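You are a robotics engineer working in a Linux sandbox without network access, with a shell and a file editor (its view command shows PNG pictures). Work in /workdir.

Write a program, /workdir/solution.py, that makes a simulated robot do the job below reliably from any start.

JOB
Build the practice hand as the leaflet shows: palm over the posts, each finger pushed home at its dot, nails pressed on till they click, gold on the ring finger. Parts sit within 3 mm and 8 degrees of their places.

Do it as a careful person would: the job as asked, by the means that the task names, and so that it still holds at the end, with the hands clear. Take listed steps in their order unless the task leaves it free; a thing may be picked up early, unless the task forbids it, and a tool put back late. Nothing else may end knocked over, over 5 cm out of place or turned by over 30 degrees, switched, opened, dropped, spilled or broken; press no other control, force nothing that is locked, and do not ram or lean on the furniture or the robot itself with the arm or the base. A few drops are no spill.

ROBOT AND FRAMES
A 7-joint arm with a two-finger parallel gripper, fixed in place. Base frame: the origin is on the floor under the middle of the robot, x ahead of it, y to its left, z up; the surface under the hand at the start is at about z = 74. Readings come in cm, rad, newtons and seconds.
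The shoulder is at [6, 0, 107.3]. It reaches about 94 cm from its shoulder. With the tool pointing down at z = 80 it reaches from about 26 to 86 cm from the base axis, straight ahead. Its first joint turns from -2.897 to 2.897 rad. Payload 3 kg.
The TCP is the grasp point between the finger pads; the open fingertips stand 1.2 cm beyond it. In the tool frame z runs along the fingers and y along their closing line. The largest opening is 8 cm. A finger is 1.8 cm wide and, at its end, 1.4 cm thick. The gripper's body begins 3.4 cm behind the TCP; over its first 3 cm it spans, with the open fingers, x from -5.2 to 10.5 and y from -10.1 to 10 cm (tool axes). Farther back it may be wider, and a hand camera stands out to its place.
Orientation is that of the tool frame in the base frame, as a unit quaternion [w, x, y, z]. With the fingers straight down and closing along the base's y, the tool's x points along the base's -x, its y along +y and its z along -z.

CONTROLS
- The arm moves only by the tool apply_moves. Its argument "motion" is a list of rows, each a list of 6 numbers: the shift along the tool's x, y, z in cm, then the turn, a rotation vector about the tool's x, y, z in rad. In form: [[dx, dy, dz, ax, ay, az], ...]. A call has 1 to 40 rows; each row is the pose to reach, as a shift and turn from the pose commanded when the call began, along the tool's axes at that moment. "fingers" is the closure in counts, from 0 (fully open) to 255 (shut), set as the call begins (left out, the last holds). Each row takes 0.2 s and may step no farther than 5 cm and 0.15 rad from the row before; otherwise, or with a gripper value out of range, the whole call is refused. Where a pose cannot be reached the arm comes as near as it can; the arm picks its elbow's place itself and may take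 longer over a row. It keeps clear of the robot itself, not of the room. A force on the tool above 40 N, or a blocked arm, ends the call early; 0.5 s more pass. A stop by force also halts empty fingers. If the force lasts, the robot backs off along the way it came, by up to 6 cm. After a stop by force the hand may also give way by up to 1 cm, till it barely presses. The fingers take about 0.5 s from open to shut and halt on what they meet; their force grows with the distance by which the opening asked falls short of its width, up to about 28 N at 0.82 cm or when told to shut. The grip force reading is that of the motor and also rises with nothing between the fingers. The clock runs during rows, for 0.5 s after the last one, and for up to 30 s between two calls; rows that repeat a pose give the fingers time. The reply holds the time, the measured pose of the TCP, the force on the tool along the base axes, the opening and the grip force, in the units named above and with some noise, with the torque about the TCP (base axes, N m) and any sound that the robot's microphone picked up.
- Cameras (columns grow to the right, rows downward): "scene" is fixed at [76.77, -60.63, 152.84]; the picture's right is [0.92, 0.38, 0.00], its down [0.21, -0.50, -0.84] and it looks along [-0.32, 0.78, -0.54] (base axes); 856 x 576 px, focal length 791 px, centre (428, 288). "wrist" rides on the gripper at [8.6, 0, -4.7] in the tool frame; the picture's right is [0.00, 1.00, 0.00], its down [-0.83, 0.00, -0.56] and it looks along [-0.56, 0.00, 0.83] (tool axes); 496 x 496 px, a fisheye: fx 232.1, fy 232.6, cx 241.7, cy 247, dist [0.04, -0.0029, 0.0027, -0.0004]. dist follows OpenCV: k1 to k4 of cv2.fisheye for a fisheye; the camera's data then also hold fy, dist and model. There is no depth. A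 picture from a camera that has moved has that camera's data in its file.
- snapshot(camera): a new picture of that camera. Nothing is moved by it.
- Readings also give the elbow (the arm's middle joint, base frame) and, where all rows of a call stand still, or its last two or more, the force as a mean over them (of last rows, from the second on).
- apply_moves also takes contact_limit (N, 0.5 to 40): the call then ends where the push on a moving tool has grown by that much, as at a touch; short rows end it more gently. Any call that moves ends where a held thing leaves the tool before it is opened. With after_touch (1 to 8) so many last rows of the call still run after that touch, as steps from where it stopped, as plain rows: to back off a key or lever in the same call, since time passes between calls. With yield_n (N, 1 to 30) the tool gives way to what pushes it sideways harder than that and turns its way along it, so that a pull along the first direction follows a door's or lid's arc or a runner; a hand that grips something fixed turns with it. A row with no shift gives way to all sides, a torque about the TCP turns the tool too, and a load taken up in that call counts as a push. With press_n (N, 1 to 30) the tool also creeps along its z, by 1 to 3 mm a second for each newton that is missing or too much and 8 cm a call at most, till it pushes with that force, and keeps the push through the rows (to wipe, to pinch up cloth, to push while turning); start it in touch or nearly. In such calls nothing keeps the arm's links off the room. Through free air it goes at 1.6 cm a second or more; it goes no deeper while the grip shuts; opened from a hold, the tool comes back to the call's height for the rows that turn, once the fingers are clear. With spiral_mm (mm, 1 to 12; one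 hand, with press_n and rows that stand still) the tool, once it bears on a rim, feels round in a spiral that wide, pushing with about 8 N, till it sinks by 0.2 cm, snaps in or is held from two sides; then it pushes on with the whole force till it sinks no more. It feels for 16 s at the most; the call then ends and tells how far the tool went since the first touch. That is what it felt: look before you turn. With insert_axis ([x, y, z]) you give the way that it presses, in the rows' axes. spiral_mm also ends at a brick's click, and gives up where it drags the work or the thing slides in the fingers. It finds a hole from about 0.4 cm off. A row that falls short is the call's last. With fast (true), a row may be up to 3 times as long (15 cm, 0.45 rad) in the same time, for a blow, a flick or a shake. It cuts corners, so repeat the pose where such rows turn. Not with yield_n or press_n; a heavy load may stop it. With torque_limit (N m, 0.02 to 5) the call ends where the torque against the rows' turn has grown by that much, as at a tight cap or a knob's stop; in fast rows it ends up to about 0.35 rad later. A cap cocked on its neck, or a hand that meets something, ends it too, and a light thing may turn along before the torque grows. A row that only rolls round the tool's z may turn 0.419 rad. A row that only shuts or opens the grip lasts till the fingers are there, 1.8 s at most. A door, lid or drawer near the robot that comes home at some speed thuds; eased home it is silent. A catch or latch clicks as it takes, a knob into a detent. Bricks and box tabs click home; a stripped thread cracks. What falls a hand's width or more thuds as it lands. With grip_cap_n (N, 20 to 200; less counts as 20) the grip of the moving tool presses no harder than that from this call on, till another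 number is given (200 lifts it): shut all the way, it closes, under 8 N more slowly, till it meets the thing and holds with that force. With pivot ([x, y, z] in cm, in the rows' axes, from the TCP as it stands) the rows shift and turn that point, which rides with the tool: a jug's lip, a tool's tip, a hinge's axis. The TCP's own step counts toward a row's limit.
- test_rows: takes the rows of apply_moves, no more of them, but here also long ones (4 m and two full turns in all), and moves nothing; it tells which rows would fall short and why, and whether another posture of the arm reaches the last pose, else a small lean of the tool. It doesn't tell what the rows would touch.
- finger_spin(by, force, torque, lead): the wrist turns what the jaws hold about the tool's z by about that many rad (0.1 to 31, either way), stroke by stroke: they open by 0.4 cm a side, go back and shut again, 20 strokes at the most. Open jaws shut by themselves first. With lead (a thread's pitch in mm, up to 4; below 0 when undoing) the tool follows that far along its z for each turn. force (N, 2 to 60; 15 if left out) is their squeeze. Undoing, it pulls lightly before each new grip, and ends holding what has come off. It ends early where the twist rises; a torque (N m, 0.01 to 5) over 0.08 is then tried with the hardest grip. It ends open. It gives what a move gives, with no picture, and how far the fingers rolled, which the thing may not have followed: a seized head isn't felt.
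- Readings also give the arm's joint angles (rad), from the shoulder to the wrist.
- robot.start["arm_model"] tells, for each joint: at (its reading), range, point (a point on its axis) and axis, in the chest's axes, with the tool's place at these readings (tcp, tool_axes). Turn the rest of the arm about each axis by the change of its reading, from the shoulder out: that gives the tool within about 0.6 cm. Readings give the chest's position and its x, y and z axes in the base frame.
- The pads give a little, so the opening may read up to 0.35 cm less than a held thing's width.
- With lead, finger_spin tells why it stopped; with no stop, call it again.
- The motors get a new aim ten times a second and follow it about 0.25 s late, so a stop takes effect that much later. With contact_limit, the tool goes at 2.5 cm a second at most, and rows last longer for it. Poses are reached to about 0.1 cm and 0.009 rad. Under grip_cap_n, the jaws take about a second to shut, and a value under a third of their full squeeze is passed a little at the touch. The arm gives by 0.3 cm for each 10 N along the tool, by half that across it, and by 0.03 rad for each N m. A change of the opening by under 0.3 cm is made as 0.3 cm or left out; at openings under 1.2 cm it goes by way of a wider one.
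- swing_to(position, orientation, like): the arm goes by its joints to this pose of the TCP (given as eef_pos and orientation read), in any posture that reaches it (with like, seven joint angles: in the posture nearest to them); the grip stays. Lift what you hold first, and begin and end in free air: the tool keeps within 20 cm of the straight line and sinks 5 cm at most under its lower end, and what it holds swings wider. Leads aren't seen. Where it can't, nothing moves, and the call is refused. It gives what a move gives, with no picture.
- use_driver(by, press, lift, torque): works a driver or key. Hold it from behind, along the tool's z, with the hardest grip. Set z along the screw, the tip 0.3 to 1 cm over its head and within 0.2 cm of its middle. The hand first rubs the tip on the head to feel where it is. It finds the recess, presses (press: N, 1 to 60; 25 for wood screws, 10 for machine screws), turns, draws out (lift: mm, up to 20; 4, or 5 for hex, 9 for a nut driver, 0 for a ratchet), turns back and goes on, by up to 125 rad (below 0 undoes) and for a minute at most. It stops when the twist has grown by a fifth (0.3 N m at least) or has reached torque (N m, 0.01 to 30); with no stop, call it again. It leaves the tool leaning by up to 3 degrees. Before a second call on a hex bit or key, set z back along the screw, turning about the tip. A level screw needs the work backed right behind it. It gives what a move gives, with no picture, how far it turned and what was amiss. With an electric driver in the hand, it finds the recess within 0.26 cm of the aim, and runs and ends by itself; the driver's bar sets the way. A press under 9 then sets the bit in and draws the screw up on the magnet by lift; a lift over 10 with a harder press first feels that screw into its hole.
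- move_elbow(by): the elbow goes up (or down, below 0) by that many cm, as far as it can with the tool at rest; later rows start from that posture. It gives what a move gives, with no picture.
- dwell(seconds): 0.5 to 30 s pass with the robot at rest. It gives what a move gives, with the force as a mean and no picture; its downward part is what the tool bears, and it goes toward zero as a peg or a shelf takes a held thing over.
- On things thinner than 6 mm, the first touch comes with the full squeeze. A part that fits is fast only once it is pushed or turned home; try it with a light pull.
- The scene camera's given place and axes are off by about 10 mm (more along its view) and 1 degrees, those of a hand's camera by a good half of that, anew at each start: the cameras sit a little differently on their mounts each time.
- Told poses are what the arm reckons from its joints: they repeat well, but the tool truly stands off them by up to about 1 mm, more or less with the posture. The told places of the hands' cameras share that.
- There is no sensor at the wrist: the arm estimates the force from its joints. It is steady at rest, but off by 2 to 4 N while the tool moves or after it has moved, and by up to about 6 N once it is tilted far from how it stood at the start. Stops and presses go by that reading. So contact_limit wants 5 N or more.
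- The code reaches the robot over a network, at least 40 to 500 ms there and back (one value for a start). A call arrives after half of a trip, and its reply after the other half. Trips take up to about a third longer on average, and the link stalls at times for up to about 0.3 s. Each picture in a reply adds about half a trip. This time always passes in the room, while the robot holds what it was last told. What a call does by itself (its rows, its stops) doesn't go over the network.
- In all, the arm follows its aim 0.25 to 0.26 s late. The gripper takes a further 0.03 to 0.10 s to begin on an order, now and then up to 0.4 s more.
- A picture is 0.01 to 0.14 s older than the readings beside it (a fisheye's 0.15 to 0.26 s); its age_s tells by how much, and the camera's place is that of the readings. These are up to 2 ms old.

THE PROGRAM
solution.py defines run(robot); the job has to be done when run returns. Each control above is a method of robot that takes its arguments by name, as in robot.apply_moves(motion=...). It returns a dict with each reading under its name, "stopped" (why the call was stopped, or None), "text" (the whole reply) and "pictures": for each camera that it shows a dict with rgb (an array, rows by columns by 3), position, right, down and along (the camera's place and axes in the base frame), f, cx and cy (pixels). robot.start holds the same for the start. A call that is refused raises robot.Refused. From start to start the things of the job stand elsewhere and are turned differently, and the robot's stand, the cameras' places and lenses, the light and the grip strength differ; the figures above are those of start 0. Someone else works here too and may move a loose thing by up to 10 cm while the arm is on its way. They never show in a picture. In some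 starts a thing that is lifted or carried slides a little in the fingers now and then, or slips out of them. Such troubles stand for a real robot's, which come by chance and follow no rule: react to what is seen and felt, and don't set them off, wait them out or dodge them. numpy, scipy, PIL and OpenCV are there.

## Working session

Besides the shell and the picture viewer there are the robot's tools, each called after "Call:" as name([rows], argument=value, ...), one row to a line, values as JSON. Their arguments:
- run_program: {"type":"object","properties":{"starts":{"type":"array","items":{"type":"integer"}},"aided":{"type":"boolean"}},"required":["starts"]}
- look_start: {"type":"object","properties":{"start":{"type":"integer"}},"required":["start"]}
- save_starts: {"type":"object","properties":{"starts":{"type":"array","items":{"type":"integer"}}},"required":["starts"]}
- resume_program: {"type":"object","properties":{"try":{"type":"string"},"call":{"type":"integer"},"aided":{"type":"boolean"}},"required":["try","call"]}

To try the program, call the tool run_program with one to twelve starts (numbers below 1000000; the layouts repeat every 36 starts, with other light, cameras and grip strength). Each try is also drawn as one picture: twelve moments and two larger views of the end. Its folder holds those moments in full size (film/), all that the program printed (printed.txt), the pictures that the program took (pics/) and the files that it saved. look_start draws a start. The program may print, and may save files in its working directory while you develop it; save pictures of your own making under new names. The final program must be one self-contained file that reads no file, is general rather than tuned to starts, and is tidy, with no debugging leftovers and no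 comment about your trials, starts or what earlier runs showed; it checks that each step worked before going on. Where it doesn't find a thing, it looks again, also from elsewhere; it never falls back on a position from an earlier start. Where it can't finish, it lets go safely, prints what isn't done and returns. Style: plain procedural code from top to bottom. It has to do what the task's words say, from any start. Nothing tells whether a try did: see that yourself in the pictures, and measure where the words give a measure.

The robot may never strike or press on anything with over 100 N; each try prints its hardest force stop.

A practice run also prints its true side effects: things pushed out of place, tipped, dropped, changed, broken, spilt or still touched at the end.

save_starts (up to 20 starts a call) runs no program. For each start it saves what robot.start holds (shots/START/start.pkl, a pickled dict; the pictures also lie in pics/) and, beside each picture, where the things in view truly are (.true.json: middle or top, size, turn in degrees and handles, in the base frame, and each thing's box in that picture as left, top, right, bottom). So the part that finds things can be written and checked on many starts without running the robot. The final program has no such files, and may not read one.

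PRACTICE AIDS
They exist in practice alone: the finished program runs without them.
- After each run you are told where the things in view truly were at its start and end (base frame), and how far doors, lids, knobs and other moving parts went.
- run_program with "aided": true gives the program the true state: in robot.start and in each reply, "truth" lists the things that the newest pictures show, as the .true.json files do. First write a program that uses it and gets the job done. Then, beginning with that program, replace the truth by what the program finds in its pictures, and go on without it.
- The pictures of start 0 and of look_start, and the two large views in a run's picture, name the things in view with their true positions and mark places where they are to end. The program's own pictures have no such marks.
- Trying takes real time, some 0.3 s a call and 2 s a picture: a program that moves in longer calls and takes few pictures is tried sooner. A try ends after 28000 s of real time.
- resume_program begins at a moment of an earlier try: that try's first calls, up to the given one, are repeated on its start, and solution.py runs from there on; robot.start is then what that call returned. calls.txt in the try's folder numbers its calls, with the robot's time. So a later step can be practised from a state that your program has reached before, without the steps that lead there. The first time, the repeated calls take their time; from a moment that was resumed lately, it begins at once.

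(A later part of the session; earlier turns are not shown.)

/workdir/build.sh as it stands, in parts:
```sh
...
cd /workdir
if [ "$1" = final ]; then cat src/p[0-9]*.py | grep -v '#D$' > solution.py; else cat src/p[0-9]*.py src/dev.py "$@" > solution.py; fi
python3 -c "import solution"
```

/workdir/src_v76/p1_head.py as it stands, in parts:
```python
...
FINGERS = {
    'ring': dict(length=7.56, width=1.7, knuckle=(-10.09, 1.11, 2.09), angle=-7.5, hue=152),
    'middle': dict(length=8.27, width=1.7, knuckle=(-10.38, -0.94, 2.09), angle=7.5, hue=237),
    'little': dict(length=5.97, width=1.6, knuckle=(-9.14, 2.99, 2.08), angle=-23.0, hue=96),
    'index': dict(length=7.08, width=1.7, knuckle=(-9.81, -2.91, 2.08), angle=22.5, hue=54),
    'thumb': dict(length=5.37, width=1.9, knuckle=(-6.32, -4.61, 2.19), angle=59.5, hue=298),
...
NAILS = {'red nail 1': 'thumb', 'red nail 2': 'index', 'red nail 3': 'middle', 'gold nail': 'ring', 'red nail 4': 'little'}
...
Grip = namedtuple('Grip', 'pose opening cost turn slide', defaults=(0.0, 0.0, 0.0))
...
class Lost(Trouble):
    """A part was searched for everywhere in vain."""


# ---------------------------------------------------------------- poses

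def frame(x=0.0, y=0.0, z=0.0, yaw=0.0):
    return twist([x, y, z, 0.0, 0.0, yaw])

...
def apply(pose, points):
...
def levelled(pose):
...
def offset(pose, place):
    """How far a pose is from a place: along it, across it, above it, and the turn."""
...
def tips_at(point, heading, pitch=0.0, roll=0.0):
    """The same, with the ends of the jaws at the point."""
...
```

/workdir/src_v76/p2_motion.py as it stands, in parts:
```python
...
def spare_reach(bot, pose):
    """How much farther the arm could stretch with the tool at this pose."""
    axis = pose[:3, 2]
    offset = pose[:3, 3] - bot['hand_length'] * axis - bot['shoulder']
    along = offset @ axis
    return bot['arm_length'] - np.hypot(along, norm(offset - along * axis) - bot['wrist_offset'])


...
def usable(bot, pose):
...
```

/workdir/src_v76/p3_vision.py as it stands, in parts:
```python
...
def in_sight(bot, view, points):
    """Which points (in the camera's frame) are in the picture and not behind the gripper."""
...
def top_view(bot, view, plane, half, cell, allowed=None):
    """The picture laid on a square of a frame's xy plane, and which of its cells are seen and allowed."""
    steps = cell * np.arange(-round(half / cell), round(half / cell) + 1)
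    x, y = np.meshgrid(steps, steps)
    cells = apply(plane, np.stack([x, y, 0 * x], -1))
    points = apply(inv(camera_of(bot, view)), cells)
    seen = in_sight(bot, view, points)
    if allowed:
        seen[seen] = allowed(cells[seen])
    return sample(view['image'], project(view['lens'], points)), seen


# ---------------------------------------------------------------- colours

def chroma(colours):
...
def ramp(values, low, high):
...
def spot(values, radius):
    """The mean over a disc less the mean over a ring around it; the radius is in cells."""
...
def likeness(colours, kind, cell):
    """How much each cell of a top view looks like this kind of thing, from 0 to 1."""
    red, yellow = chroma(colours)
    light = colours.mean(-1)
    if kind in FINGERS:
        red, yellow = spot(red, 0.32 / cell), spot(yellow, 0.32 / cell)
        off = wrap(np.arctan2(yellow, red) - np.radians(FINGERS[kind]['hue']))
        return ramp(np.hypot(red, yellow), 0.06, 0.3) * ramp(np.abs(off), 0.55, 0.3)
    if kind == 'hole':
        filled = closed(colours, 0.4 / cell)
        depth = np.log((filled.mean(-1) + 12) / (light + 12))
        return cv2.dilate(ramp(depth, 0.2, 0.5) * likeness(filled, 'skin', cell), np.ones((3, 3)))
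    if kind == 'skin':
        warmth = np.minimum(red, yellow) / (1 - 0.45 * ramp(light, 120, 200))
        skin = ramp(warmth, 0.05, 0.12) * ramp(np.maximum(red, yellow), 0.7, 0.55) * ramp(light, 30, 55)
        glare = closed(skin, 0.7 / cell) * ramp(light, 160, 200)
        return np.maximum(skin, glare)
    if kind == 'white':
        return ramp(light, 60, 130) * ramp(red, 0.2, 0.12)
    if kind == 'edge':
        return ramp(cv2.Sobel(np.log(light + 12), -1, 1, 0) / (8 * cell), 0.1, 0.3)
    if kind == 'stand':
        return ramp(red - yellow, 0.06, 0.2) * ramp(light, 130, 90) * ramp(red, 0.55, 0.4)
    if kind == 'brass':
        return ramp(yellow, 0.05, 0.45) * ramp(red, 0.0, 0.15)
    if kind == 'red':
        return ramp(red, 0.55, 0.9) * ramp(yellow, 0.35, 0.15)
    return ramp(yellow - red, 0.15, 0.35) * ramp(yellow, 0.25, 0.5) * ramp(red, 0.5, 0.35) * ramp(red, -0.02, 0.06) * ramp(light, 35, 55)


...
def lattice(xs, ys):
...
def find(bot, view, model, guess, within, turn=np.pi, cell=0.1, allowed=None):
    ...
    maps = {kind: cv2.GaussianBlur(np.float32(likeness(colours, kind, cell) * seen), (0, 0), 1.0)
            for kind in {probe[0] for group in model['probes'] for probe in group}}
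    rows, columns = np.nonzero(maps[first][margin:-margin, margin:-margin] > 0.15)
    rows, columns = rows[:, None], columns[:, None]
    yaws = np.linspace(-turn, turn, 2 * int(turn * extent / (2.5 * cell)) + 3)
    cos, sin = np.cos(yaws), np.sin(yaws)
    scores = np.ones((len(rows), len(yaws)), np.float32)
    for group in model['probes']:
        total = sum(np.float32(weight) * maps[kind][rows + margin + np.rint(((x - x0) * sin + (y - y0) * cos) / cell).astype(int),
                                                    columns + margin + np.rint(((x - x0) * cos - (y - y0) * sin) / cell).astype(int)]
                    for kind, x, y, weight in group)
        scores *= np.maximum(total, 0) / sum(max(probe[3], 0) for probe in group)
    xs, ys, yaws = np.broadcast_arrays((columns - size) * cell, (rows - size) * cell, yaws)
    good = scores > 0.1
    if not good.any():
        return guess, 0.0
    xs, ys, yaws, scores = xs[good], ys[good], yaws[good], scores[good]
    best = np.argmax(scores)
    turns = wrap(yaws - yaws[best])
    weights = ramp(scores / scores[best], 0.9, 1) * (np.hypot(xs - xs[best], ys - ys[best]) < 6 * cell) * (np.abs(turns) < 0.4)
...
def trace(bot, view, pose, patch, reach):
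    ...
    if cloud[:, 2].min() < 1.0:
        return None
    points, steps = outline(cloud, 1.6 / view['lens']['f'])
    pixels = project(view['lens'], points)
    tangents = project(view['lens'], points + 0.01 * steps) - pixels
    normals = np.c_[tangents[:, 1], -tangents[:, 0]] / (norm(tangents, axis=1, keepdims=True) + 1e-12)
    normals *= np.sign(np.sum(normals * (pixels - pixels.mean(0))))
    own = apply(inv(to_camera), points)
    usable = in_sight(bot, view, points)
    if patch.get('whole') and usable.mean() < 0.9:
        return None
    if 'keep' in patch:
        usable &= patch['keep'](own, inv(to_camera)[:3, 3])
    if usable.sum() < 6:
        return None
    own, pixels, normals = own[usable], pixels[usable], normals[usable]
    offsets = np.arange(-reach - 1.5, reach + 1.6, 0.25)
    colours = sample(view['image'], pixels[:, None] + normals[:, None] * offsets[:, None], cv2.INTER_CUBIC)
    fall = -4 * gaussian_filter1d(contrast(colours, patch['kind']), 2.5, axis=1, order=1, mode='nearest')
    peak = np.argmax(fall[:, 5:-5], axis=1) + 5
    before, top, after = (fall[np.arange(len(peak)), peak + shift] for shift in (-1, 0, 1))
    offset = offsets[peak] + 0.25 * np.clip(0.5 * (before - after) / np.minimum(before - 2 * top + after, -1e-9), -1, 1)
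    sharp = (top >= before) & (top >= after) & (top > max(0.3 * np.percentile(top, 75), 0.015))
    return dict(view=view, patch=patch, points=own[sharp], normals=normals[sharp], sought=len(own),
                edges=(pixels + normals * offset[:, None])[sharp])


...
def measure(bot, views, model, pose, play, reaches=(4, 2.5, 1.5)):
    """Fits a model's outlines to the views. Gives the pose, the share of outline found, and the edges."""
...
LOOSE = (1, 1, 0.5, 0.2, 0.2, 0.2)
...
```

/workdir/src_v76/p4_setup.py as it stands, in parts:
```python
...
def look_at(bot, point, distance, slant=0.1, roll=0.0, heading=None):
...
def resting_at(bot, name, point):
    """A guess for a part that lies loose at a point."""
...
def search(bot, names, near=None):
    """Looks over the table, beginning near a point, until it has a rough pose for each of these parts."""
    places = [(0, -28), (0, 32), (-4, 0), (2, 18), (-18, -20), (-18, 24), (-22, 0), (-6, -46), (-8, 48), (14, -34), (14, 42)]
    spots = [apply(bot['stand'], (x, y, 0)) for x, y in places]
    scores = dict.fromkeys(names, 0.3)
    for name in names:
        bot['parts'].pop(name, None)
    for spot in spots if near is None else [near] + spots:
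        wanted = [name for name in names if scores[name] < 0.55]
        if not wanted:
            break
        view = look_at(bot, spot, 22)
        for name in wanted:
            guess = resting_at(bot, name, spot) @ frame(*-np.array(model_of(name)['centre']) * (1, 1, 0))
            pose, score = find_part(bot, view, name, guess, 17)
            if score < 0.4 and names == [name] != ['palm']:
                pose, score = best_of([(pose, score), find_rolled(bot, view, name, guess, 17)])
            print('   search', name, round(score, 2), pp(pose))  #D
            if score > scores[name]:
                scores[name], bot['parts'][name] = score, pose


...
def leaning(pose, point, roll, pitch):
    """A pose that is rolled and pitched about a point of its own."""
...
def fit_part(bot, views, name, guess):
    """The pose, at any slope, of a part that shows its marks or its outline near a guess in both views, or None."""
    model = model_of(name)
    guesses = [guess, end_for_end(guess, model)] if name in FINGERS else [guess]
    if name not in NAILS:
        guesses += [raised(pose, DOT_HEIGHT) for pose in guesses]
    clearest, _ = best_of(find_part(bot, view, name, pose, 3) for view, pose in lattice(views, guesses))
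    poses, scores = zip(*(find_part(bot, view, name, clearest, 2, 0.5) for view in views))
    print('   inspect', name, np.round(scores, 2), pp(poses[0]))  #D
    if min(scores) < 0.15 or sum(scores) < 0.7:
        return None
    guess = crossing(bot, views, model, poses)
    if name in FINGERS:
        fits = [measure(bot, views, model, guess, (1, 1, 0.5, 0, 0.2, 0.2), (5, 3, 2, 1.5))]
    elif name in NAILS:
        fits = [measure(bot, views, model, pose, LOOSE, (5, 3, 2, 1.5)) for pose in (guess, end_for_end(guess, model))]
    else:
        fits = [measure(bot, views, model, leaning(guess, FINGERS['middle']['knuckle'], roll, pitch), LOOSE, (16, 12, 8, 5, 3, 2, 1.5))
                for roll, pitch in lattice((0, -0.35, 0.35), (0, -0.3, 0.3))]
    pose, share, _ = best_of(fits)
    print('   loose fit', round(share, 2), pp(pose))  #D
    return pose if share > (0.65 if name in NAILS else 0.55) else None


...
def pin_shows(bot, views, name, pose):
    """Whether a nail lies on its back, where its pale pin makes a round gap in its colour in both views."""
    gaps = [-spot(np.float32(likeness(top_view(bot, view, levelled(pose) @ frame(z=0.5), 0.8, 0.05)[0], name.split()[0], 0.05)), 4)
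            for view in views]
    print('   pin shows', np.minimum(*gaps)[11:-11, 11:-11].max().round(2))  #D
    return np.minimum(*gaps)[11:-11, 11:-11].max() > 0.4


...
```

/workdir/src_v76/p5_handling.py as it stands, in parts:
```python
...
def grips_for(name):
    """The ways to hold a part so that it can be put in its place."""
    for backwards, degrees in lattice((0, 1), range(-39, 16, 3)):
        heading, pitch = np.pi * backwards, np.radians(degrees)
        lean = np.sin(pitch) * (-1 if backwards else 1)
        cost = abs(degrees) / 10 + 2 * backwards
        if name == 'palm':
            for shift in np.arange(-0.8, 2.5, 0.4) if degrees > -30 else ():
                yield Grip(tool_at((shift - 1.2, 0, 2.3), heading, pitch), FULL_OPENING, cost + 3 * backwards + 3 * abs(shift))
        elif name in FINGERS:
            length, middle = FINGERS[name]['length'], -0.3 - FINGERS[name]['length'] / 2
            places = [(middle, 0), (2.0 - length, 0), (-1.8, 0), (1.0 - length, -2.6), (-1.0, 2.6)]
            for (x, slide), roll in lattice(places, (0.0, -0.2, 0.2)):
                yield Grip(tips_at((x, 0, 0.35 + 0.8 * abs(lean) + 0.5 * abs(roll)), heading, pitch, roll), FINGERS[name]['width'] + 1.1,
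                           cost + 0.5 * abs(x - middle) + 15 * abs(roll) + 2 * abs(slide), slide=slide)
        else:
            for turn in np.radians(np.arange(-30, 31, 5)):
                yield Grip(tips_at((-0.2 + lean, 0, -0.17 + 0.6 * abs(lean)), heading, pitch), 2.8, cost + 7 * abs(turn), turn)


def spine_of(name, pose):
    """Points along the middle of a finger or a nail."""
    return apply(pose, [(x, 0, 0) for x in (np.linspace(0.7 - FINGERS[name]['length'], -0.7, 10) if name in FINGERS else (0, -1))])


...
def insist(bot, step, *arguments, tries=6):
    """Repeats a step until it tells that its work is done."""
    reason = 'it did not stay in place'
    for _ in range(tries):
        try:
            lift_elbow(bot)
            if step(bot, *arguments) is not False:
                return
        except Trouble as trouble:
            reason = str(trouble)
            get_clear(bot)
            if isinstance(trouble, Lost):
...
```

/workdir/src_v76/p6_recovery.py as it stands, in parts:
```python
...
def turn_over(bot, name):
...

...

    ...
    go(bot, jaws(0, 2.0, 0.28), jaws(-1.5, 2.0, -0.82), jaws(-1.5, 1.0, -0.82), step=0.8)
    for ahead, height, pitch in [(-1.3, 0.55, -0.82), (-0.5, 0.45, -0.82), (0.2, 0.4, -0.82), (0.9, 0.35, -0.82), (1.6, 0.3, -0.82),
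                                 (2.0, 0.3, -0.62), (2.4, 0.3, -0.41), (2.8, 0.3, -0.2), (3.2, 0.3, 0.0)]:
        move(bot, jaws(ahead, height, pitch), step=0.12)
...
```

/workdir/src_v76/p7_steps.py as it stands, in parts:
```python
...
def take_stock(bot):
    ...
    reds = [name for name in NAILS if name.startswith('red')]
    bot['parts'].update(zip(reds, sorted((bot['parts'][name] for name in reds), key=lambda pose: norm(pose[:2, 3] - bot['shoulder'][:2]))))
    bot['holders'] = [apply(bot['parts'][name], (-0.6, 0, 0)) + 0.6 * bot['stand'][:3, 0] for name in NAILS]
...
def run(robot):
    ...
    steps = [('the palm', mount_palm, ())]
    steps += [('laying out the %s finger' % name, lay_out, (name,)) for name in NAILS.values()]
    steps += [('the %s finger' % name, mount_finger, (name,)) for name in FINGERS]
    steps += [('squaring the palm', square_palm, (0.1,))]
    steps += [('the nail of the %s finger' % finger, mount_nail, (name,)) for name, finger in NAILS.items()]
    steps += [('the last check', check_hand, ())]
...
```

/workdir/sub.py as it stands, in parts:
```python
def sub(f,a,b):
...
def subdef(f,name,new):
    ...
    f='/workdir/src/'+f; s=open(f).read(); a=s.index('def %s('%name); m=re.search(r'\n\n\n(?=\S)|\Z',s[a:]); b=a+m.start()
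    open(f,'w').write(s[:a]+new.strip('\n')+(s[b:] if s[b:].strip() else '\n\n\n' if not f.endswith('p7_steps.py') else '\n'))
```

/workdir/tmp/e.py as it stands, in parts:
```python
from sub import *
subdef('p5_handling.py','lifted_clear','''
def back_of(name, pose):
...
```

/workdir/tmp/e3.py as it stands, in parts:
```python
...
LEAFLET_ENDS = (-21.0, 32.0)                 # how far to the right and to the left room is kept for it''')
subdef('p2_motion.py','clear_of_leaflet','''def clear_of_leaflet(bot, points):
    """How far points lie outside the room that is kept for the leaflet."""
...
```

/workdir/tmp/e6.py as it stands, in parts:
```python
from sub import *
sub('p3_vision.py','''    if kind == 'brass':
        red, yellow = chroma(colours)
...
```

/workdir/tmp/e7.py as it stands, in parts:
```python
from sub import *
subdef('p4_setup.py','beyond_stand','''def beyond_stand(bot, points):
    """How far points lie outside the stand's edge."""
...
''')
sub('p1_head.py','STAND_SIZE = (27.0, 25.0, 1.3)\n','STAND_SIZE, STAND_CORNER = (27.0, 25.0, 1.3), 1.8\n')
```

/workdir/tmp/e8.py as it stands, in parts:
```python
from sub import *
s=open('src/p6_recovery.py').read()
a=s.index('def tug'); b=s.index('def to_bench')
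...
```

```bash
cd /workdir && cat > tidy.py <<'EOF'
from sub import sub
sub('p2_motion.py',"""    offset = pose[:3, 3] - bot['hand_length'] * axis - bot['shoulder']
    along = offset @ axis
    return bot['arm_length'] - np.hypot(along, norm(offset - along * axis) - bot['wrist_offset'])""",
"""    wrist = pose[:3, 3] - bot['hand_length'] * axis - bot['shoulder']
    along = wrist @ axis
    return bot['arm_length'] - np.hypot(along, norm(wrist - along * axis) - bot['wrist_offset'])""")
sub('p3_vision.py',"""    usable = in_sight(bot, view, points)
    if patch.get('whole') and usable.mean() < 0.9:
        return None
    if 'keep' in patch:
        usable &= patch['keep'](own, inv(to_camera)[:3, 3])
    if usable.sum() < 6:
        return None
    own, pixels, normals = own[usable], pixels[usable], normals[usable]""",
"""    seen = in_sight(bot, view, points)
    if patch.get('whole') and seen.mean() < 0.9:
        return None
    if 'keep' in patch:
        seen &= patch['keep'](own, inv(to_camera)[:3, 3])
    if seen.sum() < 6:
        return None
    own, pixels, normals = own[seen], pixels[seen], normals[seen]""")
sub('p3_vision.py',"    offset = offsets[peak] + 0.25","    outward = offsets[peak] + 0.25")
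sub('p3_vision.py',"normals * offset[:, None])[sharp])","normals * outward[:, None])[sharp])")
sub('p3_vision.py',"""    return ramp(yellow - red, 0.15, 0.35) * ramp(yellow, 0.25, 0.5) * ramp(red, 0.5, 0.35) * ramp(red, -0.02, 0.06) * ramp(light, 35, 55)""",
"""    gold = ramp(yellow - red, 0.15, 0.35) * ramp(yellow, 0.25, 0.5) * ramp(red, 0.5, 0.35) * ramp(red, -0.02, 0.06)
    return gold * ramp(light, 35, 55)""")
sub('p3_vision.py',"""        total = sum(np.float32(weight) * maps[kind][rows + margin + np.rint(((x - x0) * sin + (y - y0) * cos) / cell).astype(int),
                                                    columns + margin + np.rint(((x - x0) * cos - (y - y0) * sin) / cell).astype(int)]
                    for kind, x, y, weight in group)
""","""        total = 0
        for kind, x, y, weight in group:
            down = np.rint(((x - x0) * sin + (y - y0) * cos) / cell).astype(int)
            right = np.rint(((x - x0) * cos - (y - y0) * sin) / cell).astype(int)
            total = total + np.float32(weight) * maps[kind][rows + margin + down, columns + margin + right]
""")
sub('p4_setup.py',"""    spots = [apply(bot['stand'], (x, y, 0)) for x, y in places]""","""    points = [apply(bot['stand'], (x, y, 0)) for x, y in places]""")
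sub('p4_setup.py',"for spot in spots if near is None else [near] + spots:","for point in points if near is None else [near] + points:")
sub('p4_setup.py',"view = look_at(bot, spot, 22)","view = look_at(bot, point, 22)")
sub('p4_setup.py',"guess = resting_at(bot, name, spot) @","guess = resting_at(bot, name, point) @")
sub('p4_setup.py',"""        fits = [measure(bot, views, model, leaning(guess, FINGERS['middle']['knuckle'], roll, pitch), LOOSE, (16, 12, 8, 5, 3, 2, 1.5))
                for roll, pitch in lattice((0, -0.35, 0.35), (0, -0.3, 0.3))]""",
"""        guesses = [leaning(guess, FINGERS['middle']['knuckle'], *lean) for lean in lattice((0, -0.35, 0.35), (0, -0.3, 0.3))]
        fits = [measure(bot, views, model, pose, LOOSE, (16, 12, 8, 5, 3, 2, 1.5)) for pose in guesses]""")
sub('p4_setup.py',"""    gaps = [-spot(np.float32(likeness(top_view(bot, view, levelled(pose) @ frame(z=0.5), 0.8, 0.05)[0], name.split()[0], 0.05)), 4)
            for view in views]""","""    tops = [top_view(bot, view, levelled(pose) @ frame(z=0.5), 0.8, 0.05)[0] for view in views]
    gaps = [-spot(np.float32(likeness(colours, name.split()[0], 0.05)), 4) for colours in tops]""")
sub('p5_handling.py',"""                yield Grip(tips_at((x, 0, 0.35 + 0.8 * abs(lean) + 0.5 * abs(roll)), heading, pitch, roll), FINGERS[name]['width'] + 1.1,
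                           cost + 0.5 * abs(x - middle) + 15 * abs(roll) + 2 * abs(slide), slide=slide)""",
"""                tips = tips_at((x, 0, 0.35 + 0.8 * abs(lean) + 0.5 * abs(roll)), heading, pitch, roll)
                yield Grip(tips, FINGERS[name]['width'] + 1.1,
                           cost + 0.5 * abs(x - middle) + 15 * abs(roll) + 2 * abs(slide), slide=slide)""")
sub('p5_handling.py',"""    return apply(pose, [(x, 0, 0) for x in (np.linspace(0.7 - FINGERS[name]['length'], -0.7, 10) if name in FINGERS else (0, -1))])""",
"""    along = np.linspace(0.7 - FINGERS[name]['length'], -0.7, 10) if name in FINGERS else (0, -1)
    return apply(pose, [(x, 0, 0) for x in along])""")
sub('p5_handling.py',"""        except Trouble as trouble:
            reason""","""        except (Trouble, bot['robot'].Refused) as trouble:
            reason""")
sub('p6_recovery.py',"""    for ahead, height, pitch in [(-1.3, 0.55, -0.82), (-0.5, 0.45, -0.82), (0.2, 0.4, -0.82), (0.9, 0.35, -0.82), (1.6, 0.3, -0.82),
                                 (2.0, 0.3, -0.62), (2.4, 0.3, -0.41), (2.8, 0.3, -0.2), (3.2, 0.3, 0.0)]:""",
"""    trail = [(-1.3, 0.55, -0.82), (-0.5, 0.45, -0.82), (0.2, 0.4, -0.82), (0.9, 0.35, -0.82), (1.6, 0.3, -0.82),
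             (2.0, 0.3, -0.62), (2.4, 0.3, -0.41), (2.8, 0.3, -0.2), (3.2, 0.3, 0.0)]
    for ahead, height, pitch in trail:""")
sub('p7_steps.py',"""    bot['parts'].update(zip(reds, sorted((bot['parts'][name] for name in reds), key=lambda pose: norm(pose[:2, 3] - bot['shoulder'][:2]))))""",
"""    poses = sorted((bot['parts'][name] for name in reds), key=lambda pose: norm(pose[:2, 3] - bot['shoulder'][:2]))
    bot['parts'].update(zip(reds, poses))""")
sub('p1_head.py','''    """A part was searched for everywhere in vain."""
''','''    """A part was searched for everywhere in vain."""


def label(name):
    """What a part is called in messages."""
    return name + ' finger' if name in FINGERS and name != 'thumb' else name
''')
import re,glob
for f in glob.glob('src/p[0-9]*.py'):
    s=open(f).read()
    s=re.sub(r"(raise (Trouble|Lost)\('[^']*' % )name\)",r"\1label(name))",s)
    open(f,'w').write(s)
sub('p7_steps.py',"""    steps += [('laying out the %s finger' % name, lay_out, (name,)) for name in NAILS.values()]
    steps += [('the %s finger' % name, mount_finger, (name,)) for name in FINGERS]""",
"""    steps += [('laying out the ' + label(name), lay_out, (name,)) for name in NAILS.values()]
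    steps += [('pushing home the ' + label(name), mount_finger, (name,)) for name in FINGERS]""")
sub('p7_steps.py',"('the nail of the %s finger' % finger,","('the nail of the ' + label(finger),")
EOF
PYTHONPATH=. python3 tidy.py && ./build.sh final && python3 lint.py && diff <(cat src_v76/p[0-9]*.py | grep -v '#D$') solution.py | grep -c '^[<>]' && tail -30 solution.py && grep -n "truth\|open(\|pickle\|start 0\|Spy\|pp(" solution.py
```

```text
unused top: set()
stand_model unused {'eye'}
lines 1818 longest 130 over 130: 0
98
        raise Trouble('some nails are not to be found')
    reds = [name for name in NAILS if name.startswith('red')]
    poses = sorted((bot['parts'][name] for name in reds), key=lambda pose: norm(pose[:2, 3] - bot['shoulder'][:2]))
    bot['parts'].update(zip(reds, poses))
    bot['holders'] = [apply(bot['parts'][name], (-0.6, 0, 0)) + 0.6 * bot['stand'][:3, 0] for name in NAILS]
    bot['bench'] = find_bench(bot)
    search(bot, list(FINGERS), apply(bot['stand'], (0, 32, 0)))


def run(robot):
    bot = connect(robot)
    steps = [('the palm', mount_palm, ())]
    steps += [('laying out the ' + label(name), lay_out, (name,)) for name in NAILS.values()]
    steps += [('pushing home the ' + label(name), mount_finger, (name,)) for name in FINGERS]
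    steps += [('squaring the palm', square_palm, (0.1,))]
    steps += [('the nail of the ' + label(finger), mount_nail, (name,)) for name, finger in NAILS.items()]
    steps += [('the last check', check_hand, ())]
    try:
        insist(bot, find_stand, tries=2)
        insist(bot, calibrate, tries=3)
        find_leaflet(bot)
        insist(bot, take_stock, tries=2)
        while steps:
            insist(bot, steps[0][1], *steps[0][2], tries=32)
            steps.pop(0)
    except Trouble as trouble:
        print('Stopped because %s. Not done: %s.' % (trouble, ', '.join(step[0] for step in steps)))
    else:
        print('The hand is built.')
    move(bot, at_height(bot['aim'], TABLE + 20), fingers=0)
```

Call:
run_program(starts=[156,157,158,159,160,161,162,163,164,165,166,167])

```text
start 156: the program ran to its end; ended at 1351 s after 778 calls; force stops 0; side effects: none; picture: runs/077_start156/film.png
truly, at the start (base frame, cm): practice stand middle [46.3, 44.5, 76.2], turned -46.0 degrees; practice palm middle [67.0, 29.3, 75.9], turned -39.0 degrees; practice ring finger middle [24.2, 78.5, 75.4], turned -46.0 degrees; practice thumb middle [27.2, 75.0, 75.4], turned -53.0 degrees; practice middle finger middle [29.9, 71.9, 75.4], turned -49.0 degrees; practice little finger middle [32.6, 68.8, 75.4], turned -44.0 degrees; practice index finger middle [35.3, 62.8, 75.4], turned 98.0 degrees; practice nail middle [69.9, 17.1, 76.0], turned -39.0 degrees; practice nail middle [72.2, 19.9, 76.0], turned -39.0 degrees; practice nail middle [74.4, 22.7, 76.0], turned -39.0 degrees; practice nail middle [76.7, 25.5, 76.0], turned -39.0 degrees; practice nail middle [78.9, 28.3, 76.0], turned -39.0 degrees
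truly, at the end (base frame, cm): practice stand middle [46.3, 44.5, 76.2], turned -45.0 degrees; practice palm middle [48.8, 46.9, 76.7], turned -46.0 degrees; practice ring finger middle [39.7, 42.2, 76.1], turned -53.0 degrees; practice thumb middle [50.8, 40.0, 76.1], turned 14.0 degrees; practice middle finger middle [41.6, 39.3, 76.1], turned -38.0 degrees; practice little finger middle [39.1, 45.4, 76.1], turned -67.0 degrees; practice index finger middle [44.6, 38.1, 76.1], turned -22.0 degrees; practice nail middle [51.4, 37.7, 76.6], turned 13.0 degrees; practice nail middle [43.4, 35.2, 76.6], turned -23.0 degrees; practice nail middle [39.2, 36.3, 76.6], turned -38.0 degrees; practice nail middle [36.9, 40.1, 76.6], turned -53.0 degrees; practice nail middle [36.7, 44.4, 76.6], turned -69.0 degrees; practice hand leaflet middle [66.5, 64.6, 87.3], turned -47.0 degrees; finger board middle [29.9, 71.9, 74.3], turned -49.0 degrees; palm board middle [69.3, 27.3, 75.0], turned -39.0 degrees
Trying again: the arm did not get where it was sent (stopped in row 13: the held thing left the tool; the commanded pose is now the measured one)
Trying again: the arm did not get where it was sent (stopped in row 21: the held thing left the tool; the commanded pose is now the measured one)
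Trying again: the arm did not get where it was sent (stopped in row 3: the held thing left the tool; the commanded pose is now the measured one)
The hand is built.

start 157: the program ran to its end; ended at 1347 s after 765 calls; force stops 0; side effects: none; picture: runs/077_start157/film.png
truly, at the start (base frame, cm): practice stand middle [30.1, 51.3, 76.2], turned -45.0 degrees; practice palm middle [47.4, 36.2, 75.9], turned 107.0 degrees; practice ring finger middle [4.4, 79.7, 75.4], turned -49.0 degrees; practice thumb middle [7.2, 76.1, 75.4], turned -56.0 degrees; practice middle finger middle [9.8, 72.9, 75.4], turned -52.0 degrees; practice little finger middle [12.4, 69.7, 75.4], turned -47.0 degrees; practice index finger middle [21.4, 66.2, 75.1], turned -51.0 degrees; practice nail middle [48.5, 20.9, 76.0], turned -48.0 degrees; practice nail middle [51.2, 23.3, 76.0], turned -48.0 degrees; practice nail middle [53.9, 25.7, 76.0], turned -48.0 degrees; practice nail middle [56.6, 28.1, 76.0], turned -48.0 degrees; practice nail middle [59.3, 30.5, 76.0], turned -48.0 degrees; finger board middle [9.8, 72.9, 74.3], turned -52.0 degrees
truly, at the end (base frame, cm): practice stand middle [30.1, 51.3, 76.2], turned -45.0 degrees; practice palm middle [32.5, 53.6, 76.7], turned -45.0 degrees; practice ring finger middle [23.5, 48.8, 76.1], turned -53.0 degrees; practice thumb middle [34.6, 46.7, 76.1], turned 14.0 degrees; practice middle finger middle [25.3, 45.9, 76.1], turned -37.0 degrees; practice little finger middle [22.9, 52.2, 76.1], turned -69.0 degrees; practice index finger middle [28.4, 44.9, 76.1], turned -23.0 degrees; practice nail middle [35.2, 44.4, 76.6], turned 11.0 degrees; practice nail middle [27.2, 41.9,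 76.6], turned -22.0 degrees; practice nail middle [23.0, 42.9, 76.6], turned -37.0 degrees; practice nail middle [20.7, 46.7, 76.6], turned -52.0 degrees; practice nail middle [20.4, 51.2, 76.6], turned -69.0 degrees; practice hand leaflet middle [49.5, 69.3, 87.3], turned -47.0 degrees; finger board middle [9.8, 72.9, 74.3], turned -52.0 degrees; palm board middle [49.2, 31.5, 75.0], turned -48.0 degrees
The hand is built.

start 158: the program ran to its end; ended at 988 s after 579 calls; force stops 0; side effects: none; picture: runs/077_start158/film.png
truly, at the start (base frame, cm): practice stand middle [40.6, 47.9, 76.2], turned -41.0 degrees; practice palm middle [64.1, 34.7, 75.9], turned 136.0 degrees; practice ring finger middle [14.1, 74.1, 75.4], turned -47.0 degrees; practice thumb middle [17.1, 70.6, 75.4], turned -54.0 degrees; practice middle finger middle [19.7, 67.3, 75.4], turned -50.0 degrees; practice little finger middle [22.3, 64.2, 75.4], turned -45.0 degrees; practice index finger middle [28.9, 62.9, 75.4], turned 129.0 degrees; practice nail middle [64.0, 17.6, 76.0], turned -40.0 degrees; practice nail middle [66.3, 20.3, 76.0], turned -40.0 degrees; practice nail middle [68.7, 23.0, 76.0], turned -40.0 degrees; practice nail middle [71.0, 25.8, 76.0], turned -40.0 degrees; practice nail middle [73.3, 28.5, 76.0], turned -40.0 degrees; palm board middle [63.6, 28.1, 75.0], turned -40.0 degrees
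truly, at the end (base frame, cm): practice stand middle [40.6, 47.9, 76.2], turned -41.0 degrees; practice palm middle [42.9, 50.4, 76.7], turned -41.0 degrees; practice ring finger middle [34.1, 44.9, 76.1], turned -49.0 degrees; practice thumb middle [45.4, 43.6, 76.1], turned 18.0 degrees; practice middle finger middle [36.2, 42.3, 76.1], turned -34.0 degrees; practice little finger middle [33.4, 48.3, 76.1], turned -63.0 degrees; practice index finger middle [39.3, 41.4, 76.1], turned -19.0 degrees; practice nail middle [46.2, 41.4, 76.6], turned 17.0 degrees; practice nail middle [38.3, 38.4, 76.6], turned -22.0 degrees; practice nail middle [34.0, 39.2, 76.6], turned -37.0 degrees; practice nail middle [31.5, 42.6, 76.6], turned -49.0 degrees; practice nail middle [31.1, 47.1, 76.6], turned -64.0 degrees; practice hand leaflet middle [60.5, 66.1, 87.3], turned -44.0 degrees; finger board middle [19.7, 67.3, 74.3], turned -50.0 degrees; palm board middle [63.5, 28.2, 75.0], turned -40.0 degrees
The hand is built.

start 159: the program ran to its end; ended at 1069 s after 546 calls; force stops 0; side effects: none; picture: runs/077_start159/film.png
truly, at the start (base frame, cm): practice stand middle [39.7, 43.4, 76.2], turned -40.0 degrees; practice palm middle [59.6, 26.5, 75.9], turned -47.0 degrees; practice ring finger middle [12.9, 76.8, 75.4], turned -67.0 degrees; practice thumb middle [14.4, 72.5, 75.4], turned -74.0 degrees; practice middle finger middle [15.9, 68.5, 75.4], turned -70.0 degrees; practice little finger middle [17.2, 64.7, 75.4], turned -65.0 degrees; practice index finger middle [29.1, 57.7, 74.8], turned 131.0 degrees; practice nail middle [60.7, 14.0, 76.0], turned -47.0 degrees; practice nail middle [63.3, 16.5, 76.0], turned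 -47.0 degrees; practice nail middle [66.0, 18.9, 76.0], turned -47.0 degrees; practice nail middle [68.6, 21.4, 76.0], turned -47.0 degrees; practice nail middle [71.2, 23.9, 76.0], turned -47.0 degrees; finger board middle [15.8, 68.5, 74.3], turned -70.0 degrees
truly, at the end (base frame, cm): practice stand middle [39.7, 43.4, 76.2], turned -40.0 degrees; practice palm middle [42.0, 46.0, 76.7], turned -40.0 degrees; practice ring finger middle [33.4, 40.4, 76.1], turned -48.0 degrees; practice thumb middle [44.6, 39.3, 76.1], turned 18.0 degrees; practice middle finger middle [35.5, 37.8, 76.1], turned -32.0 degrees; practice little finger middle [32.6, 43.7, 76.1], turned -63.0 degrees; practice index finger middle [38.7, 36.9, 76.1], turned -17.0 degrees; practice nail middle [45.4, 37.0, 76.6], turned 18.0 degrees; practice nail middle [37.7, 33.9, 76.6], turned -18.0 degrees; practice nail middle [33.4, 34.6, 76.6], turned -34.0 degrees; practice nail middle [30.8, 38.0, 76.6], turned -49.0 degrees; practice nail middle [30.2, 42.5, 76.6], turned -63.0 degrees; practice hand leaflet middle [57.6, 63.5, 87.3], turned -45.0 degrees; palm board middle [61.5, 24.5, 75.0], turned -47.0 degrees; finger board middle [15.8, 68.5, 74.3], turned -70.0 degrees
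The hand is built.

start 160: the program ran to its end; ended at 984 s after 574 calls; force stops 0; side effects: none; picture: runs/077_start160/film.png
truly, at the start (base frame, cm): practice stand middle [52.3, 52.7, 76.2], turned -47.0 degrees; practice palm middle [69.3, 32.7, 75.9], turned -24.0 degrees; practice ring finger middle [26.8, 79.9, 75.4], turned -50.0 degrees; practice thumb middle [29.6, 76.3, 75.4], turned -57.0 degrees; practice middle finger middle [32.1, 72.9, 75.4], turned -53.0 degrees; practice little finger middle [34.6, 69.7, 75.4], turned -48.0 degrees; practice index finger middle [41.2, 69.0, 75.4], turned 120.0 degrees; practice nail middle [75.3, 21.7, 76.0], turned -24.0 degrees; practice nail middle [76.7, 25.0, 76.0], turned -24.0 degrees; practice nail middle [78.2, 28.3, 76.0], turned -24.0 degrees; practice nail middle [79.6, 31.6, 76.0], turned -24.0 degrees; practice nail middle [81.1, 34.8, 76.0], turned -24.0 degrees
truly, at the end (base frame, cm): practice stand middle [52.3, 52.8, 76.2], turned -46.0 degrees; practice palm middle [54.8, 55.0, 76.7], turned -46.0 degrees; practice ring finger middle [45.6, 50.4, 76.1], turned -54.0 degrees; practice thumb middle [56.7, 48.1, 76.1], turned 13.0 degrees; practice middle finger middle [47.4, 47.5, 76.1], turned -39.0 degrees; practice little finger middle [45.2, 53.7, 76.1], turned -69.0 degrees; practice index finger middle [50.5, 46.4, 76.1], turned -24.0 degrees; practice nail middle [57.3, 45.8, 76.6], turned 12.0 degrees; practice nail middle [49.1, 43.4, 76.6], turned -25.0 degrees; practice nail middle [45.0, 44.5, 76.6], turned -39.0 degrees; practice nail middle [42.8, 48.3, 76.6], turned -53.0 degrees; practice nail middle [42.7, 52.8, 76.6], turned -69.0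 degrees; finger board middle [32.1, 72.9, 74.3], turned -53.0 degrees; practice hand leaflet middle [74.7, 73.8, 87.3], turned -39.0 degrees; palm board middle [71.7, 31.7, 75.0], turned -24.0 degrees
The hand is built.

start 161: the program ran to its end; ended at 1043 s after 558 calls; force stops 0; side effects: none; picture: runs/077_start161/film.png
truly, at the start (base frame, cm): practice stand middle [38.6, 43.6, 76.2], turned -39.0 degrees; practice palm middle [55.2, 23.3, 75.9], turned -35.0 degrees; practice ring finger middle [8.5, 71.0, 75.4], turned -61.0 degrees; practice thumb middle [10.5, 66.9, 75.4], turned -68.0 degrees; practice middle finger middle [12.3, 63.1, 75.4], turned -64.0 degrees; practice little finger middle [14.1, 59.4, 75.4], turned -59.0 degrees; practice index finger middle [20.0, 54.9, 75.4], turned -46.0 degrees; practice nail middle [58.8, 11.2, 76.0], turned -35.0 degrees; practice nail middle [60.9, 14.2, 76.0], turned -35.0 degrees; practice nail middle [63.0, 17.1, 76.0], turned -35.0 degrees; practice nail middle [65.0, 20.0, 76.0], turned -35.0 degrees; practice nail middle [67.1, 23.0, 76.0], turned -35.0 degrees; finger board middle [12.3, 63.1, 74.3], turned -64.0 degrees
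truly, at the end (base frame, cm): practice stand middle [38.6, 43.6, 76.2], turned -39.0 degrees; practice palm middle [40.8, 46.2, 76.7], turned -39.0 degrees; practice ring finger middle [32.3, 40.4, 76.1], turned -47.0 degrees; practice thumb middle [43.6, 39.6, 76.1], turned 21.0 degrees; practice middle finger middle [34.3, 37.8, 76.1], turned -32.0 degrees; practice little finger middle [31.4, 43.7, 76.1], turned -61.0 degrees; practice index finger middle [37.6, 37.0, 76.1], turned -16.0 degrees; practice nail middle [44.4, 37.4, 76.6], turned 20.0 degrees; practice nail middle [36.7, 34.0, 76.6], turned -18.0 degrees; practice nail middle [32.3, 34.6, 76.6], turned -31.0 degrees; practice nail middle [29.7, 38.0, 76.6], turned -48.0 degrees; practice nail middle [29.0, 42.4, 76.6], turned -61.0 degrees; practice hand leaflet middle [56.8, 63.4, 87.3], turned -43.0 degrees; finger board middle [12.3, 63.1, 74.3], turned -64.0 degrees; palm board middle [57.3, 21.7, 75.0], turned -35.0 degrees
The hand is built.

start 162: the program ran to its end; ended at 1067 s after 594 calls; force stops 0; side effects: none; picture: runs/077_start162/film.png
truly, at the start (base frame, cm): practice stand middle [45.5, 52.7, 76.2], turned -50.0 degrees; practice palm middle [68.2, 36.9, 75.9], turned -49.0 degrees; practice ring finger middle [21.0, 80.7, 75.4], turned -42.0 degrees; practice thumb middle [24.3, 77.4, 75.4], turned -49.0 degrees; practice middle finger middle [27.3, 74.5, 75.4], turned -45.0 degrees; practice little finger middle [30.2, 71.6, 75.4], turned -40.0 degrees; practice index finger middle [33.5, 68.4, 75.4], turned -47.0 degrees; practice nail middle [68.9, 24.4, 76.0], turned -49.0 degrees; practice nail middle [71.6, 26.7, 76.0], turned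 -49.0 degrees; practice nail middle [74.3, 29.1, 76.0], turned -49.0 degrees; practice nail middle [77.0, 31.5, 76.0], turned -49.0 degrees; practice nail middle [79.7, 33.8, 76.0], turned -49.0 degrees; palm board middle [70.0, 34.9, 75.0], turned -49.0 degrees
truly, at the end (base frame, cm): practice stand middle [45.5, 52.8, 76.2], turned -50.0 degrees; practice palm middle [48.1, 54.9, 76.7], turned -50.0 degrees; practice ring finger middle [38.5, 50.8, 76.1], turned -58.0 degrees; practice thumb middle [49.6, 47.9, 76.1], turned 10.0 degrees; practice middle finger middle [40.3, 47.9, 76.1], turned -43.0 degrees; practice little finger middle [38.4, 54.2, 76.1], turned -73.0 degrees; practice index finger middle [43.2, 46.5, 76.1], turned -27.0 degrees; practice nail middle [50.0, 45.5, 76.6], turned 10.0 degrees; practice nail middle [41.7, 43.6, 76.6], turned -28.0 degrees; practice nail middle [37.7, 45.1, 76.6], turned -44.0 degrees; practice nail middle [35.6, 49.0, 76.6], turned -57.0 degrees; practice nail middle [35.8, 53.4, 76.6], turned -73.0 degrees; practice hand leaflet middle [67.1, 70.6, 87.3], turned -45.0 degrees; finger board middle [27.3, 74.5, 74.3], turned -45.0 degrees; palm board middle [69.9, 35.0, 75.0], turned -49.0 degrees
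The hand is built.

start 163: the program ran to its end; ended at 1097 s after 568 calls; force stops 0; side effects: none; picture: runs/077_start163/film.png
truly, at the start (base frame, cm): practice stand middle [45.5, 48.1, 76.2], turned -44.0 degrees; practice palm middle [61.0, 30.9, 75.9], turned -49.0 degrees; practice ring finger middle [20.0, 78.6, 75.4], turned -38.0 degrees; practice thumb middle [23.4, 75.6, 75.4], turned -45.0 degrees; practice middle finger middle [26.6, 72.9, 75.4], turned -41.0 degrees; practice little finger middle [29.7, 70.2, 75.4], turned -36.0 degrees; practice index finger middle [34.9, 67.7, 75.4], turned 145.0 degrees; practice nail middle [61.6, 18.3, 76.0], turned -49.0 degrees; practice nail middle [64.3, 20.7, 76.0], turned -49.0 degrees; practice nail middle [67.0, 23.0, 76.0], turned -49.0 degrees; practice nail middle [69.8, 25.4, 76.0], turned -49.0 degrees; practice nail middle [72.5, 27.7, 76.0], turned -49.0 degrees; palm board middle [62.8, 28.9, 75.0], turned -49.0 degrees; practice hand leaflet middle [58.8, 71.9, 87.3], turned -43.0 degrees
truly, at the end (base frame, cm): practice stand middle [40.3, 43.9, 76.2], turned -44.0 degrees; practice palm middle [42.7, 46.3, 76.7], turned -44.0 degrees; practice ring finger middle [33.7, 41.3, 76.1], turned -51.0 degrees; practice thumb middle [44.9, 39.5, 76.1], turned 16.0 degrees; practice middle finger middle [35.6, 38.5, 76.1], turned -36.0 degrees; practice little finger middle [33.0, 44.6, 76.1], turned -66.0 degrees; practice index finger middle [38.7, 37.5, 76.1], turned -21.0 degrees; practice nail middle [45.5, 37.2, 76.6], turned 14.0 degrees; practice nail middle [37.6, 34.5, 76.6], turned -21.0 degrees; practice nail middle [33.4, 35.4, 76.6], turned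 -37.0 degrees; practice nail middle [31.0, 39.1, 76.6], turned -51.0 degrees; practice nail middle [30.6, 43.5, 76.6], turned -67.0 degrees; practice hand leaflet middle [58.8, 71.9, 87.3], turned -43.0 degrees; palm board middle [62.7, 28.9, 75.0], turned -49.0 degrees; finger board middle [26.6, 72.9, 74.3], turned -41.0 degrees
The hand is built.

start 164: the program ran to its end; ended at 1397 s after 658 calls; force stops 0; side effects: none; picture: runs/077_start164/film.png
truly, at the start (base frame, cm): practice stand middle [34.4, 51.9, 76.2], turned -48.0 degrees; practice palm middle [51.3, 35.2, 75.9], turned -51.0 degrees; practice ring finger middle [10.0, 84.5, 75.4], turned -46.0 degrees; practice thumb middle [13.0, 81.0, 75.4], turned -53.0 degrees; practice middle finger middle [15.8, 77.9, 75.4], turned -49.0 degrees; practice little finger middle [18.5, 74.8, 75.4], turned -44.0 degrees; practice index finger middle [23.6, 70.4, 75.4], turned 166.0 degrees; practice nail middle [51.4, 22.6, 76.0], turned -51.0 degrees; practice nail middle [54.2, 24.9, 76.0], turned -51.0 degrees; practice nail middle [57.0, 27.1, 76.0], turned -51.0 degrees; practice nail middle [59.8, 29.4, 76.0], turned -51.0 degrees; practice nail middle [62.7, 31.6, 76.0], turned -51.0 degrees
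truly, at the end (base frame, cm): practice stand middle [34.4, 51.9, 76.2], turned -48.0 degrees; practice palm middle [37.0, 54.2, 76.7], turned -47.0 degrees; practice ring finger middle [27.8, 49.7, 76.1], turned -55.0 degrees; practice thumb middle [38.8, 47.2, 76.1], turned 11.0 degrees; practice middle finger middle [29.4, 46.8, 76.1], turned -40.0 degrees; practice little finger middle [27.4, 53.1, 76.1], turned -69.0 degrees; practice index finger middle [32.5, 45.6, 76.1], turned -26.0 degrees; practice nail middle [39.2, 44.9, 76.6], turned 10.0 degrees; practice nail middle [31.1, 42.7, 76.6], turned -27.0 degrees; practice nail middle [26.9, 43.9, 76.6], turned -40.0 degrees; practice nail middle [24.9, 47.7, 76.6], turned -57.0 degrees; practice nail middle [24.9, 52.1, 76.6], turned -69.0 degrees; practice hand leaflet middle [54.3, 70.1, 87.3], turned -43.0 degrees; palm board middle [52.8, 33.4, 75.0], turned -51.0 degrees; finger board middle [15.7, 77.9, 74.3], turned -49.0 degrees
The hand is built.

start 165: the program ran to its end; ended at 1139 s after 606 calls; force stops 0; side effects: none; picture: runs/077_start165/film.png
truly, at the start (base frame, cm): practice stand middle [42.8, 55.6, 76.2], turned -46.0 degrees; practice palm middle [60.0, 42.0, 75.9], turned 126.0 degrees; practice ring finger middle [15.2, 82.0, 75.4], turned -31.0 degrees; practice thumb middle [19.0, 79.4, 75.4], turned -38.0 degrees; practice middle finger middle [22.5, 77.1, 75.4], turned -34.0 degrees; practice little finger middle [25.9, 74.8, 75.4], turned -29.0 degrees; practice index finger middle [31.4, 72.0, 75.4], turned 51.0 degrees; practice nail middle [62.5, 27.0, 76.0], turned -45.0 degrees; practice nail middle [65.1, 29.5, 76.0], turned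 -45.0 degrees; practice nail middle [67.6, 32.1, 76.0], turned -45.0 degrees; practice nail middle [70.1, 34.7, 76.0], turned -45.0 degrees; practice nail middle [72.7, 37.2, 76.0], turned -45.0 degrees
truly, at the end (base frame, cm): practice stand middle [42.9, 55.6, 76.2], turned -46.0 degrees; practice palm middle [45.3, 57.9, 76.7], turned -46.0 degrees; practice ring finger middle [36.1, 53.2, 76.1], turned -52.0 degrees; practice thumb middle [47.3, 51.1, 76.1], turned 15.0 degrees; practice middle finger middle [38.0, 50.4, 76.1], turned -37.0 degrees; practice little finger middle [35.7, 56.6, 76.1], turned -67.0 degrees; practice index finger middle [41.1, 49.3, 76.1], turned -23.0 degrees; practice nail middle [47.9, 48.8, 76.6], turned 12.0 degrees; practice nail middle [39.8, 46.3, 76.6], turned -26.0 degrees; practice nail middle [35.7, 47.3, 76.6], turned -38.0 degrees; practice nail middle [33.4, 51.0, 76.6], turned -53.0 degrees; practice nail middle [33.2, 55.6, 76.6], turned -69.0 degrees; practice hand leaflet middle [60.3, 81.4, 87.3], turned -52.0 degrees; finger board middle [22.4, 77.1, 74.3], turned -34.0 degrees; palm board middle [62.8, 37.6, 75.0], turned -45.0 degrees
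The hand is built.

start 166: the program ran to its end; ended at 986 s after 562 calls; force stops 0; side effects: none; picture: runs/077_start166/film.png
truly, at the start (base frame, cm): practice stand middle [37.8, 44.6, 76.2], turned -46.0 degrees; practice palm middle [58.1, 29.6, 75.9], turned -51.0 degrees; practice ring finger middle [10.1, 70.9, 75.4], turned -25.0 degrees; practice thumb middle [14.2, 68.8, 75.4], turned -32.0 degrees; practice middle finger middle [17.9, 66.9, 75.4], turned -28.0 degrees; practice little finger middle [21.5, 64.9, 75.4], turned -23.0 degrees; practice index finger middle [26.6, 60.9, 75.4], turned 164.0 degrees; practice nail middle [58.4, 17.0, 76.0], turned -51.0 degrees; practice nail middle [61.1, 19.3, 76.0], turned -51.0 degrees; practice nail middle [63.9, 21.6, 76.0], turned -51.0 degrees; practice nail middle [66.7, 23.8, 76.0], turned -51.0 degrees; practice nail middle [69.5, 26.1, 76.0], turned -51.0 degrees; finger board middle [17.8, 66.8, 74.3], turned -28.0 degrees
truly, at the end (base frame, cm): practice stand middle [37.9, 44.6, 76.2], turned -46.0 degrees; practice palm middle [40.3, 46.9, 76.7], turned -46.0 degrees; practice ring finger middle [31.2, 42.2, 76.1], turned -53.0 degrees; practice thumb middle [42.3, 40.0, 76.1], turned 14.0 degrees; practice middle finger middle [32.9, 39.4, 76.1], turned -38.0 degrees; practice little finger middle [30.6, 45.6, 76.1], turned -70.0 degrees; practice index finger middle [36.1, 38.2, 76.1], turned -22.0 degrees; practice nail middle [42.9, 37.7, 76.6], turned 11.0 degrees; practice nail middle [34.8, 35.3, 76.6], turned -26.0 degrees; practice nail middle [30.6, 36.4, 76.6], turned -39.0 degrees; practice nail middle [28.4, 40.2, 76.6], turned -55.0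 degrees; practice nail middle [28.1, 44.7, 76.6], turned -72.0 degrees; finger board middle [17.8, 66.8, 74.3], turned -28.0 degrees; practice hand leaflet middle [58.9, 68.4, 87.3], turned -47.0 degrees; palm board middle [59.8, 27.5, 75.0], turned -51.0 degrees
The hand is built.

start 167: the program ran to its end; ended at 2462 s after 1071 calls; force stops 0; side effects: none; picture: runs/077_start167/film.png
truly, at the start (base frame, cm): practice stand middle [33.1, 53.8, 76.2], turned -43.0 degrees; practice palm middle [49.2, 35.9, 75.9], turned 140.0 degrees; practice ring finger middle [5.9, 82.5, 75.4], turned -32.0 degrees; practice thumb middle [9.7, 79.9, 75.4], turned -39.0 degrees; practice middle finger middle [13.1, 77.5, 75.4], turned -35.0 degrees; practice little finger middle [16.4, 75.1, 75.4], turned -30.0 degrees; practice index finger middle [25.3, 73.1, 74.8], turned -34.0 degrees; practice nail middle [52.1, 22.1, 76.0], turned -43.0 degrees; practice nail middle [54.5, 24.8, 76.0], turned -43.0 degrees; practice nail middle [57.0, 27.4, 76.0], turned -43.0 degrees; practice nail middle [59.4, 30.1, 76.0], turned -43.0 degrees; practice nail middle [61.8, 32.7, 76.0], turned -43.0 degrees
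truly, at the end (base frame, cm): practice stand middle [33.1, 53.9, 76.2], turned -43.0 degrees; practice palm middle [35.5, 56.4, 76.7], turned -44.0 degrees; practice ring finger middle [26.5, 51.2, 76.1], turned -49.0 degrees; practice thumb middle [37.8, 49.4, 76.1], turned 16.0 degrees; practice middle finger middle [28.5, 48.5, 76.1], turned -34.0 degrees; practice little finger middle [25.9, 54.9, 76.1], turned -69.0 degrees; practice index finger middle [31.6, 47.5, 76.1], turned -20.0 degrees; practice nail middle [38.4, 47.1, 76.6], turned 14.0 degrees; practice nail middle [30.5, 44.5, 76.6], turned -20.0 degrees; practice nail middle [26.4, 45.3, 76.6], turned -35.0 degrees; practice nail middle [23.9, 48.9, 76.6], turned -50.0 degrees; practice nail middle [26.2, 53.1, 75.7], turned 127.0 degrees; finger board middle [13.0, 77.5, 74.3], turned -34.0 degrees; practice hand leaflet middle [47.7, 78.2, 87.3], turned -52.0 degrees; palm board middle [52.1, 32.8, 75.0], turned -43.0 degrees
Trying again: the ring finger is not where it was
Trying again: the arm did not get where it was sent (stopped in row 16: the held thing left the tool; the commanded pose is now the measured one)
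Trying again: the arm did not get where it was sent (stopped in row 6: the held thing left the tool; the commanded pose is now the measured one)
Trying again: the arm did not get where it was sent (stopped in row 6: the held thing left the tool; the commanded pose is now the measured one)
Trying again: the arm did not get where it was sent (stopped in row 9: the held thing left the tool; the commanded pose is now the measured one)
Trying again: the arm did not get where it was sent (stopped in row 19: the held thing left the tool; the commanded pose is now the measured one)
Trying again: the jaws did not get the red nail 4
Trying again: the jaws did not get the red nail 4
Trying again: the jaws met something on the way down to the red nail 4
Trying again: the jaws did not get the red nail 4
Trying again: the jaws did not get the red nail 4
Trying again: the jaws did not get the red nail 4
Trying again: the jaws met something on the way down to the red nail 4
Trying again: the jaws did not get the red nail 4
Trying again: the jaws met something on the way down to the red nail 4
Trying again: the jaws did not get the red nail 4
Trying again: the jaws met something on the way down to the red nail 4
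Trying again: the jaws did not get the red nail 4
Trying again: the jaws did not get the red nail 4
Trying again: the jaws did not get the red nail 4
Trying again: the jaws did not get the red nail 4
Trying again: the jaws did not get the red nail 4
Trying again: the jaws did not get the red nail 4
Trying again: the jaws did not get the red nail 4
Trying again: the jaws did not get the red nail 4
Trying again: the jaws did not get the red nail 4
Trying again: the jaws did not get the red nail 4
Trying again: the jaws did not get the red nail 4
Trying again: the jaws did not get the red nail 4
Stopped because the jaws did not get the red nail 4. Not done: the nail of the little finger, the last check.
```

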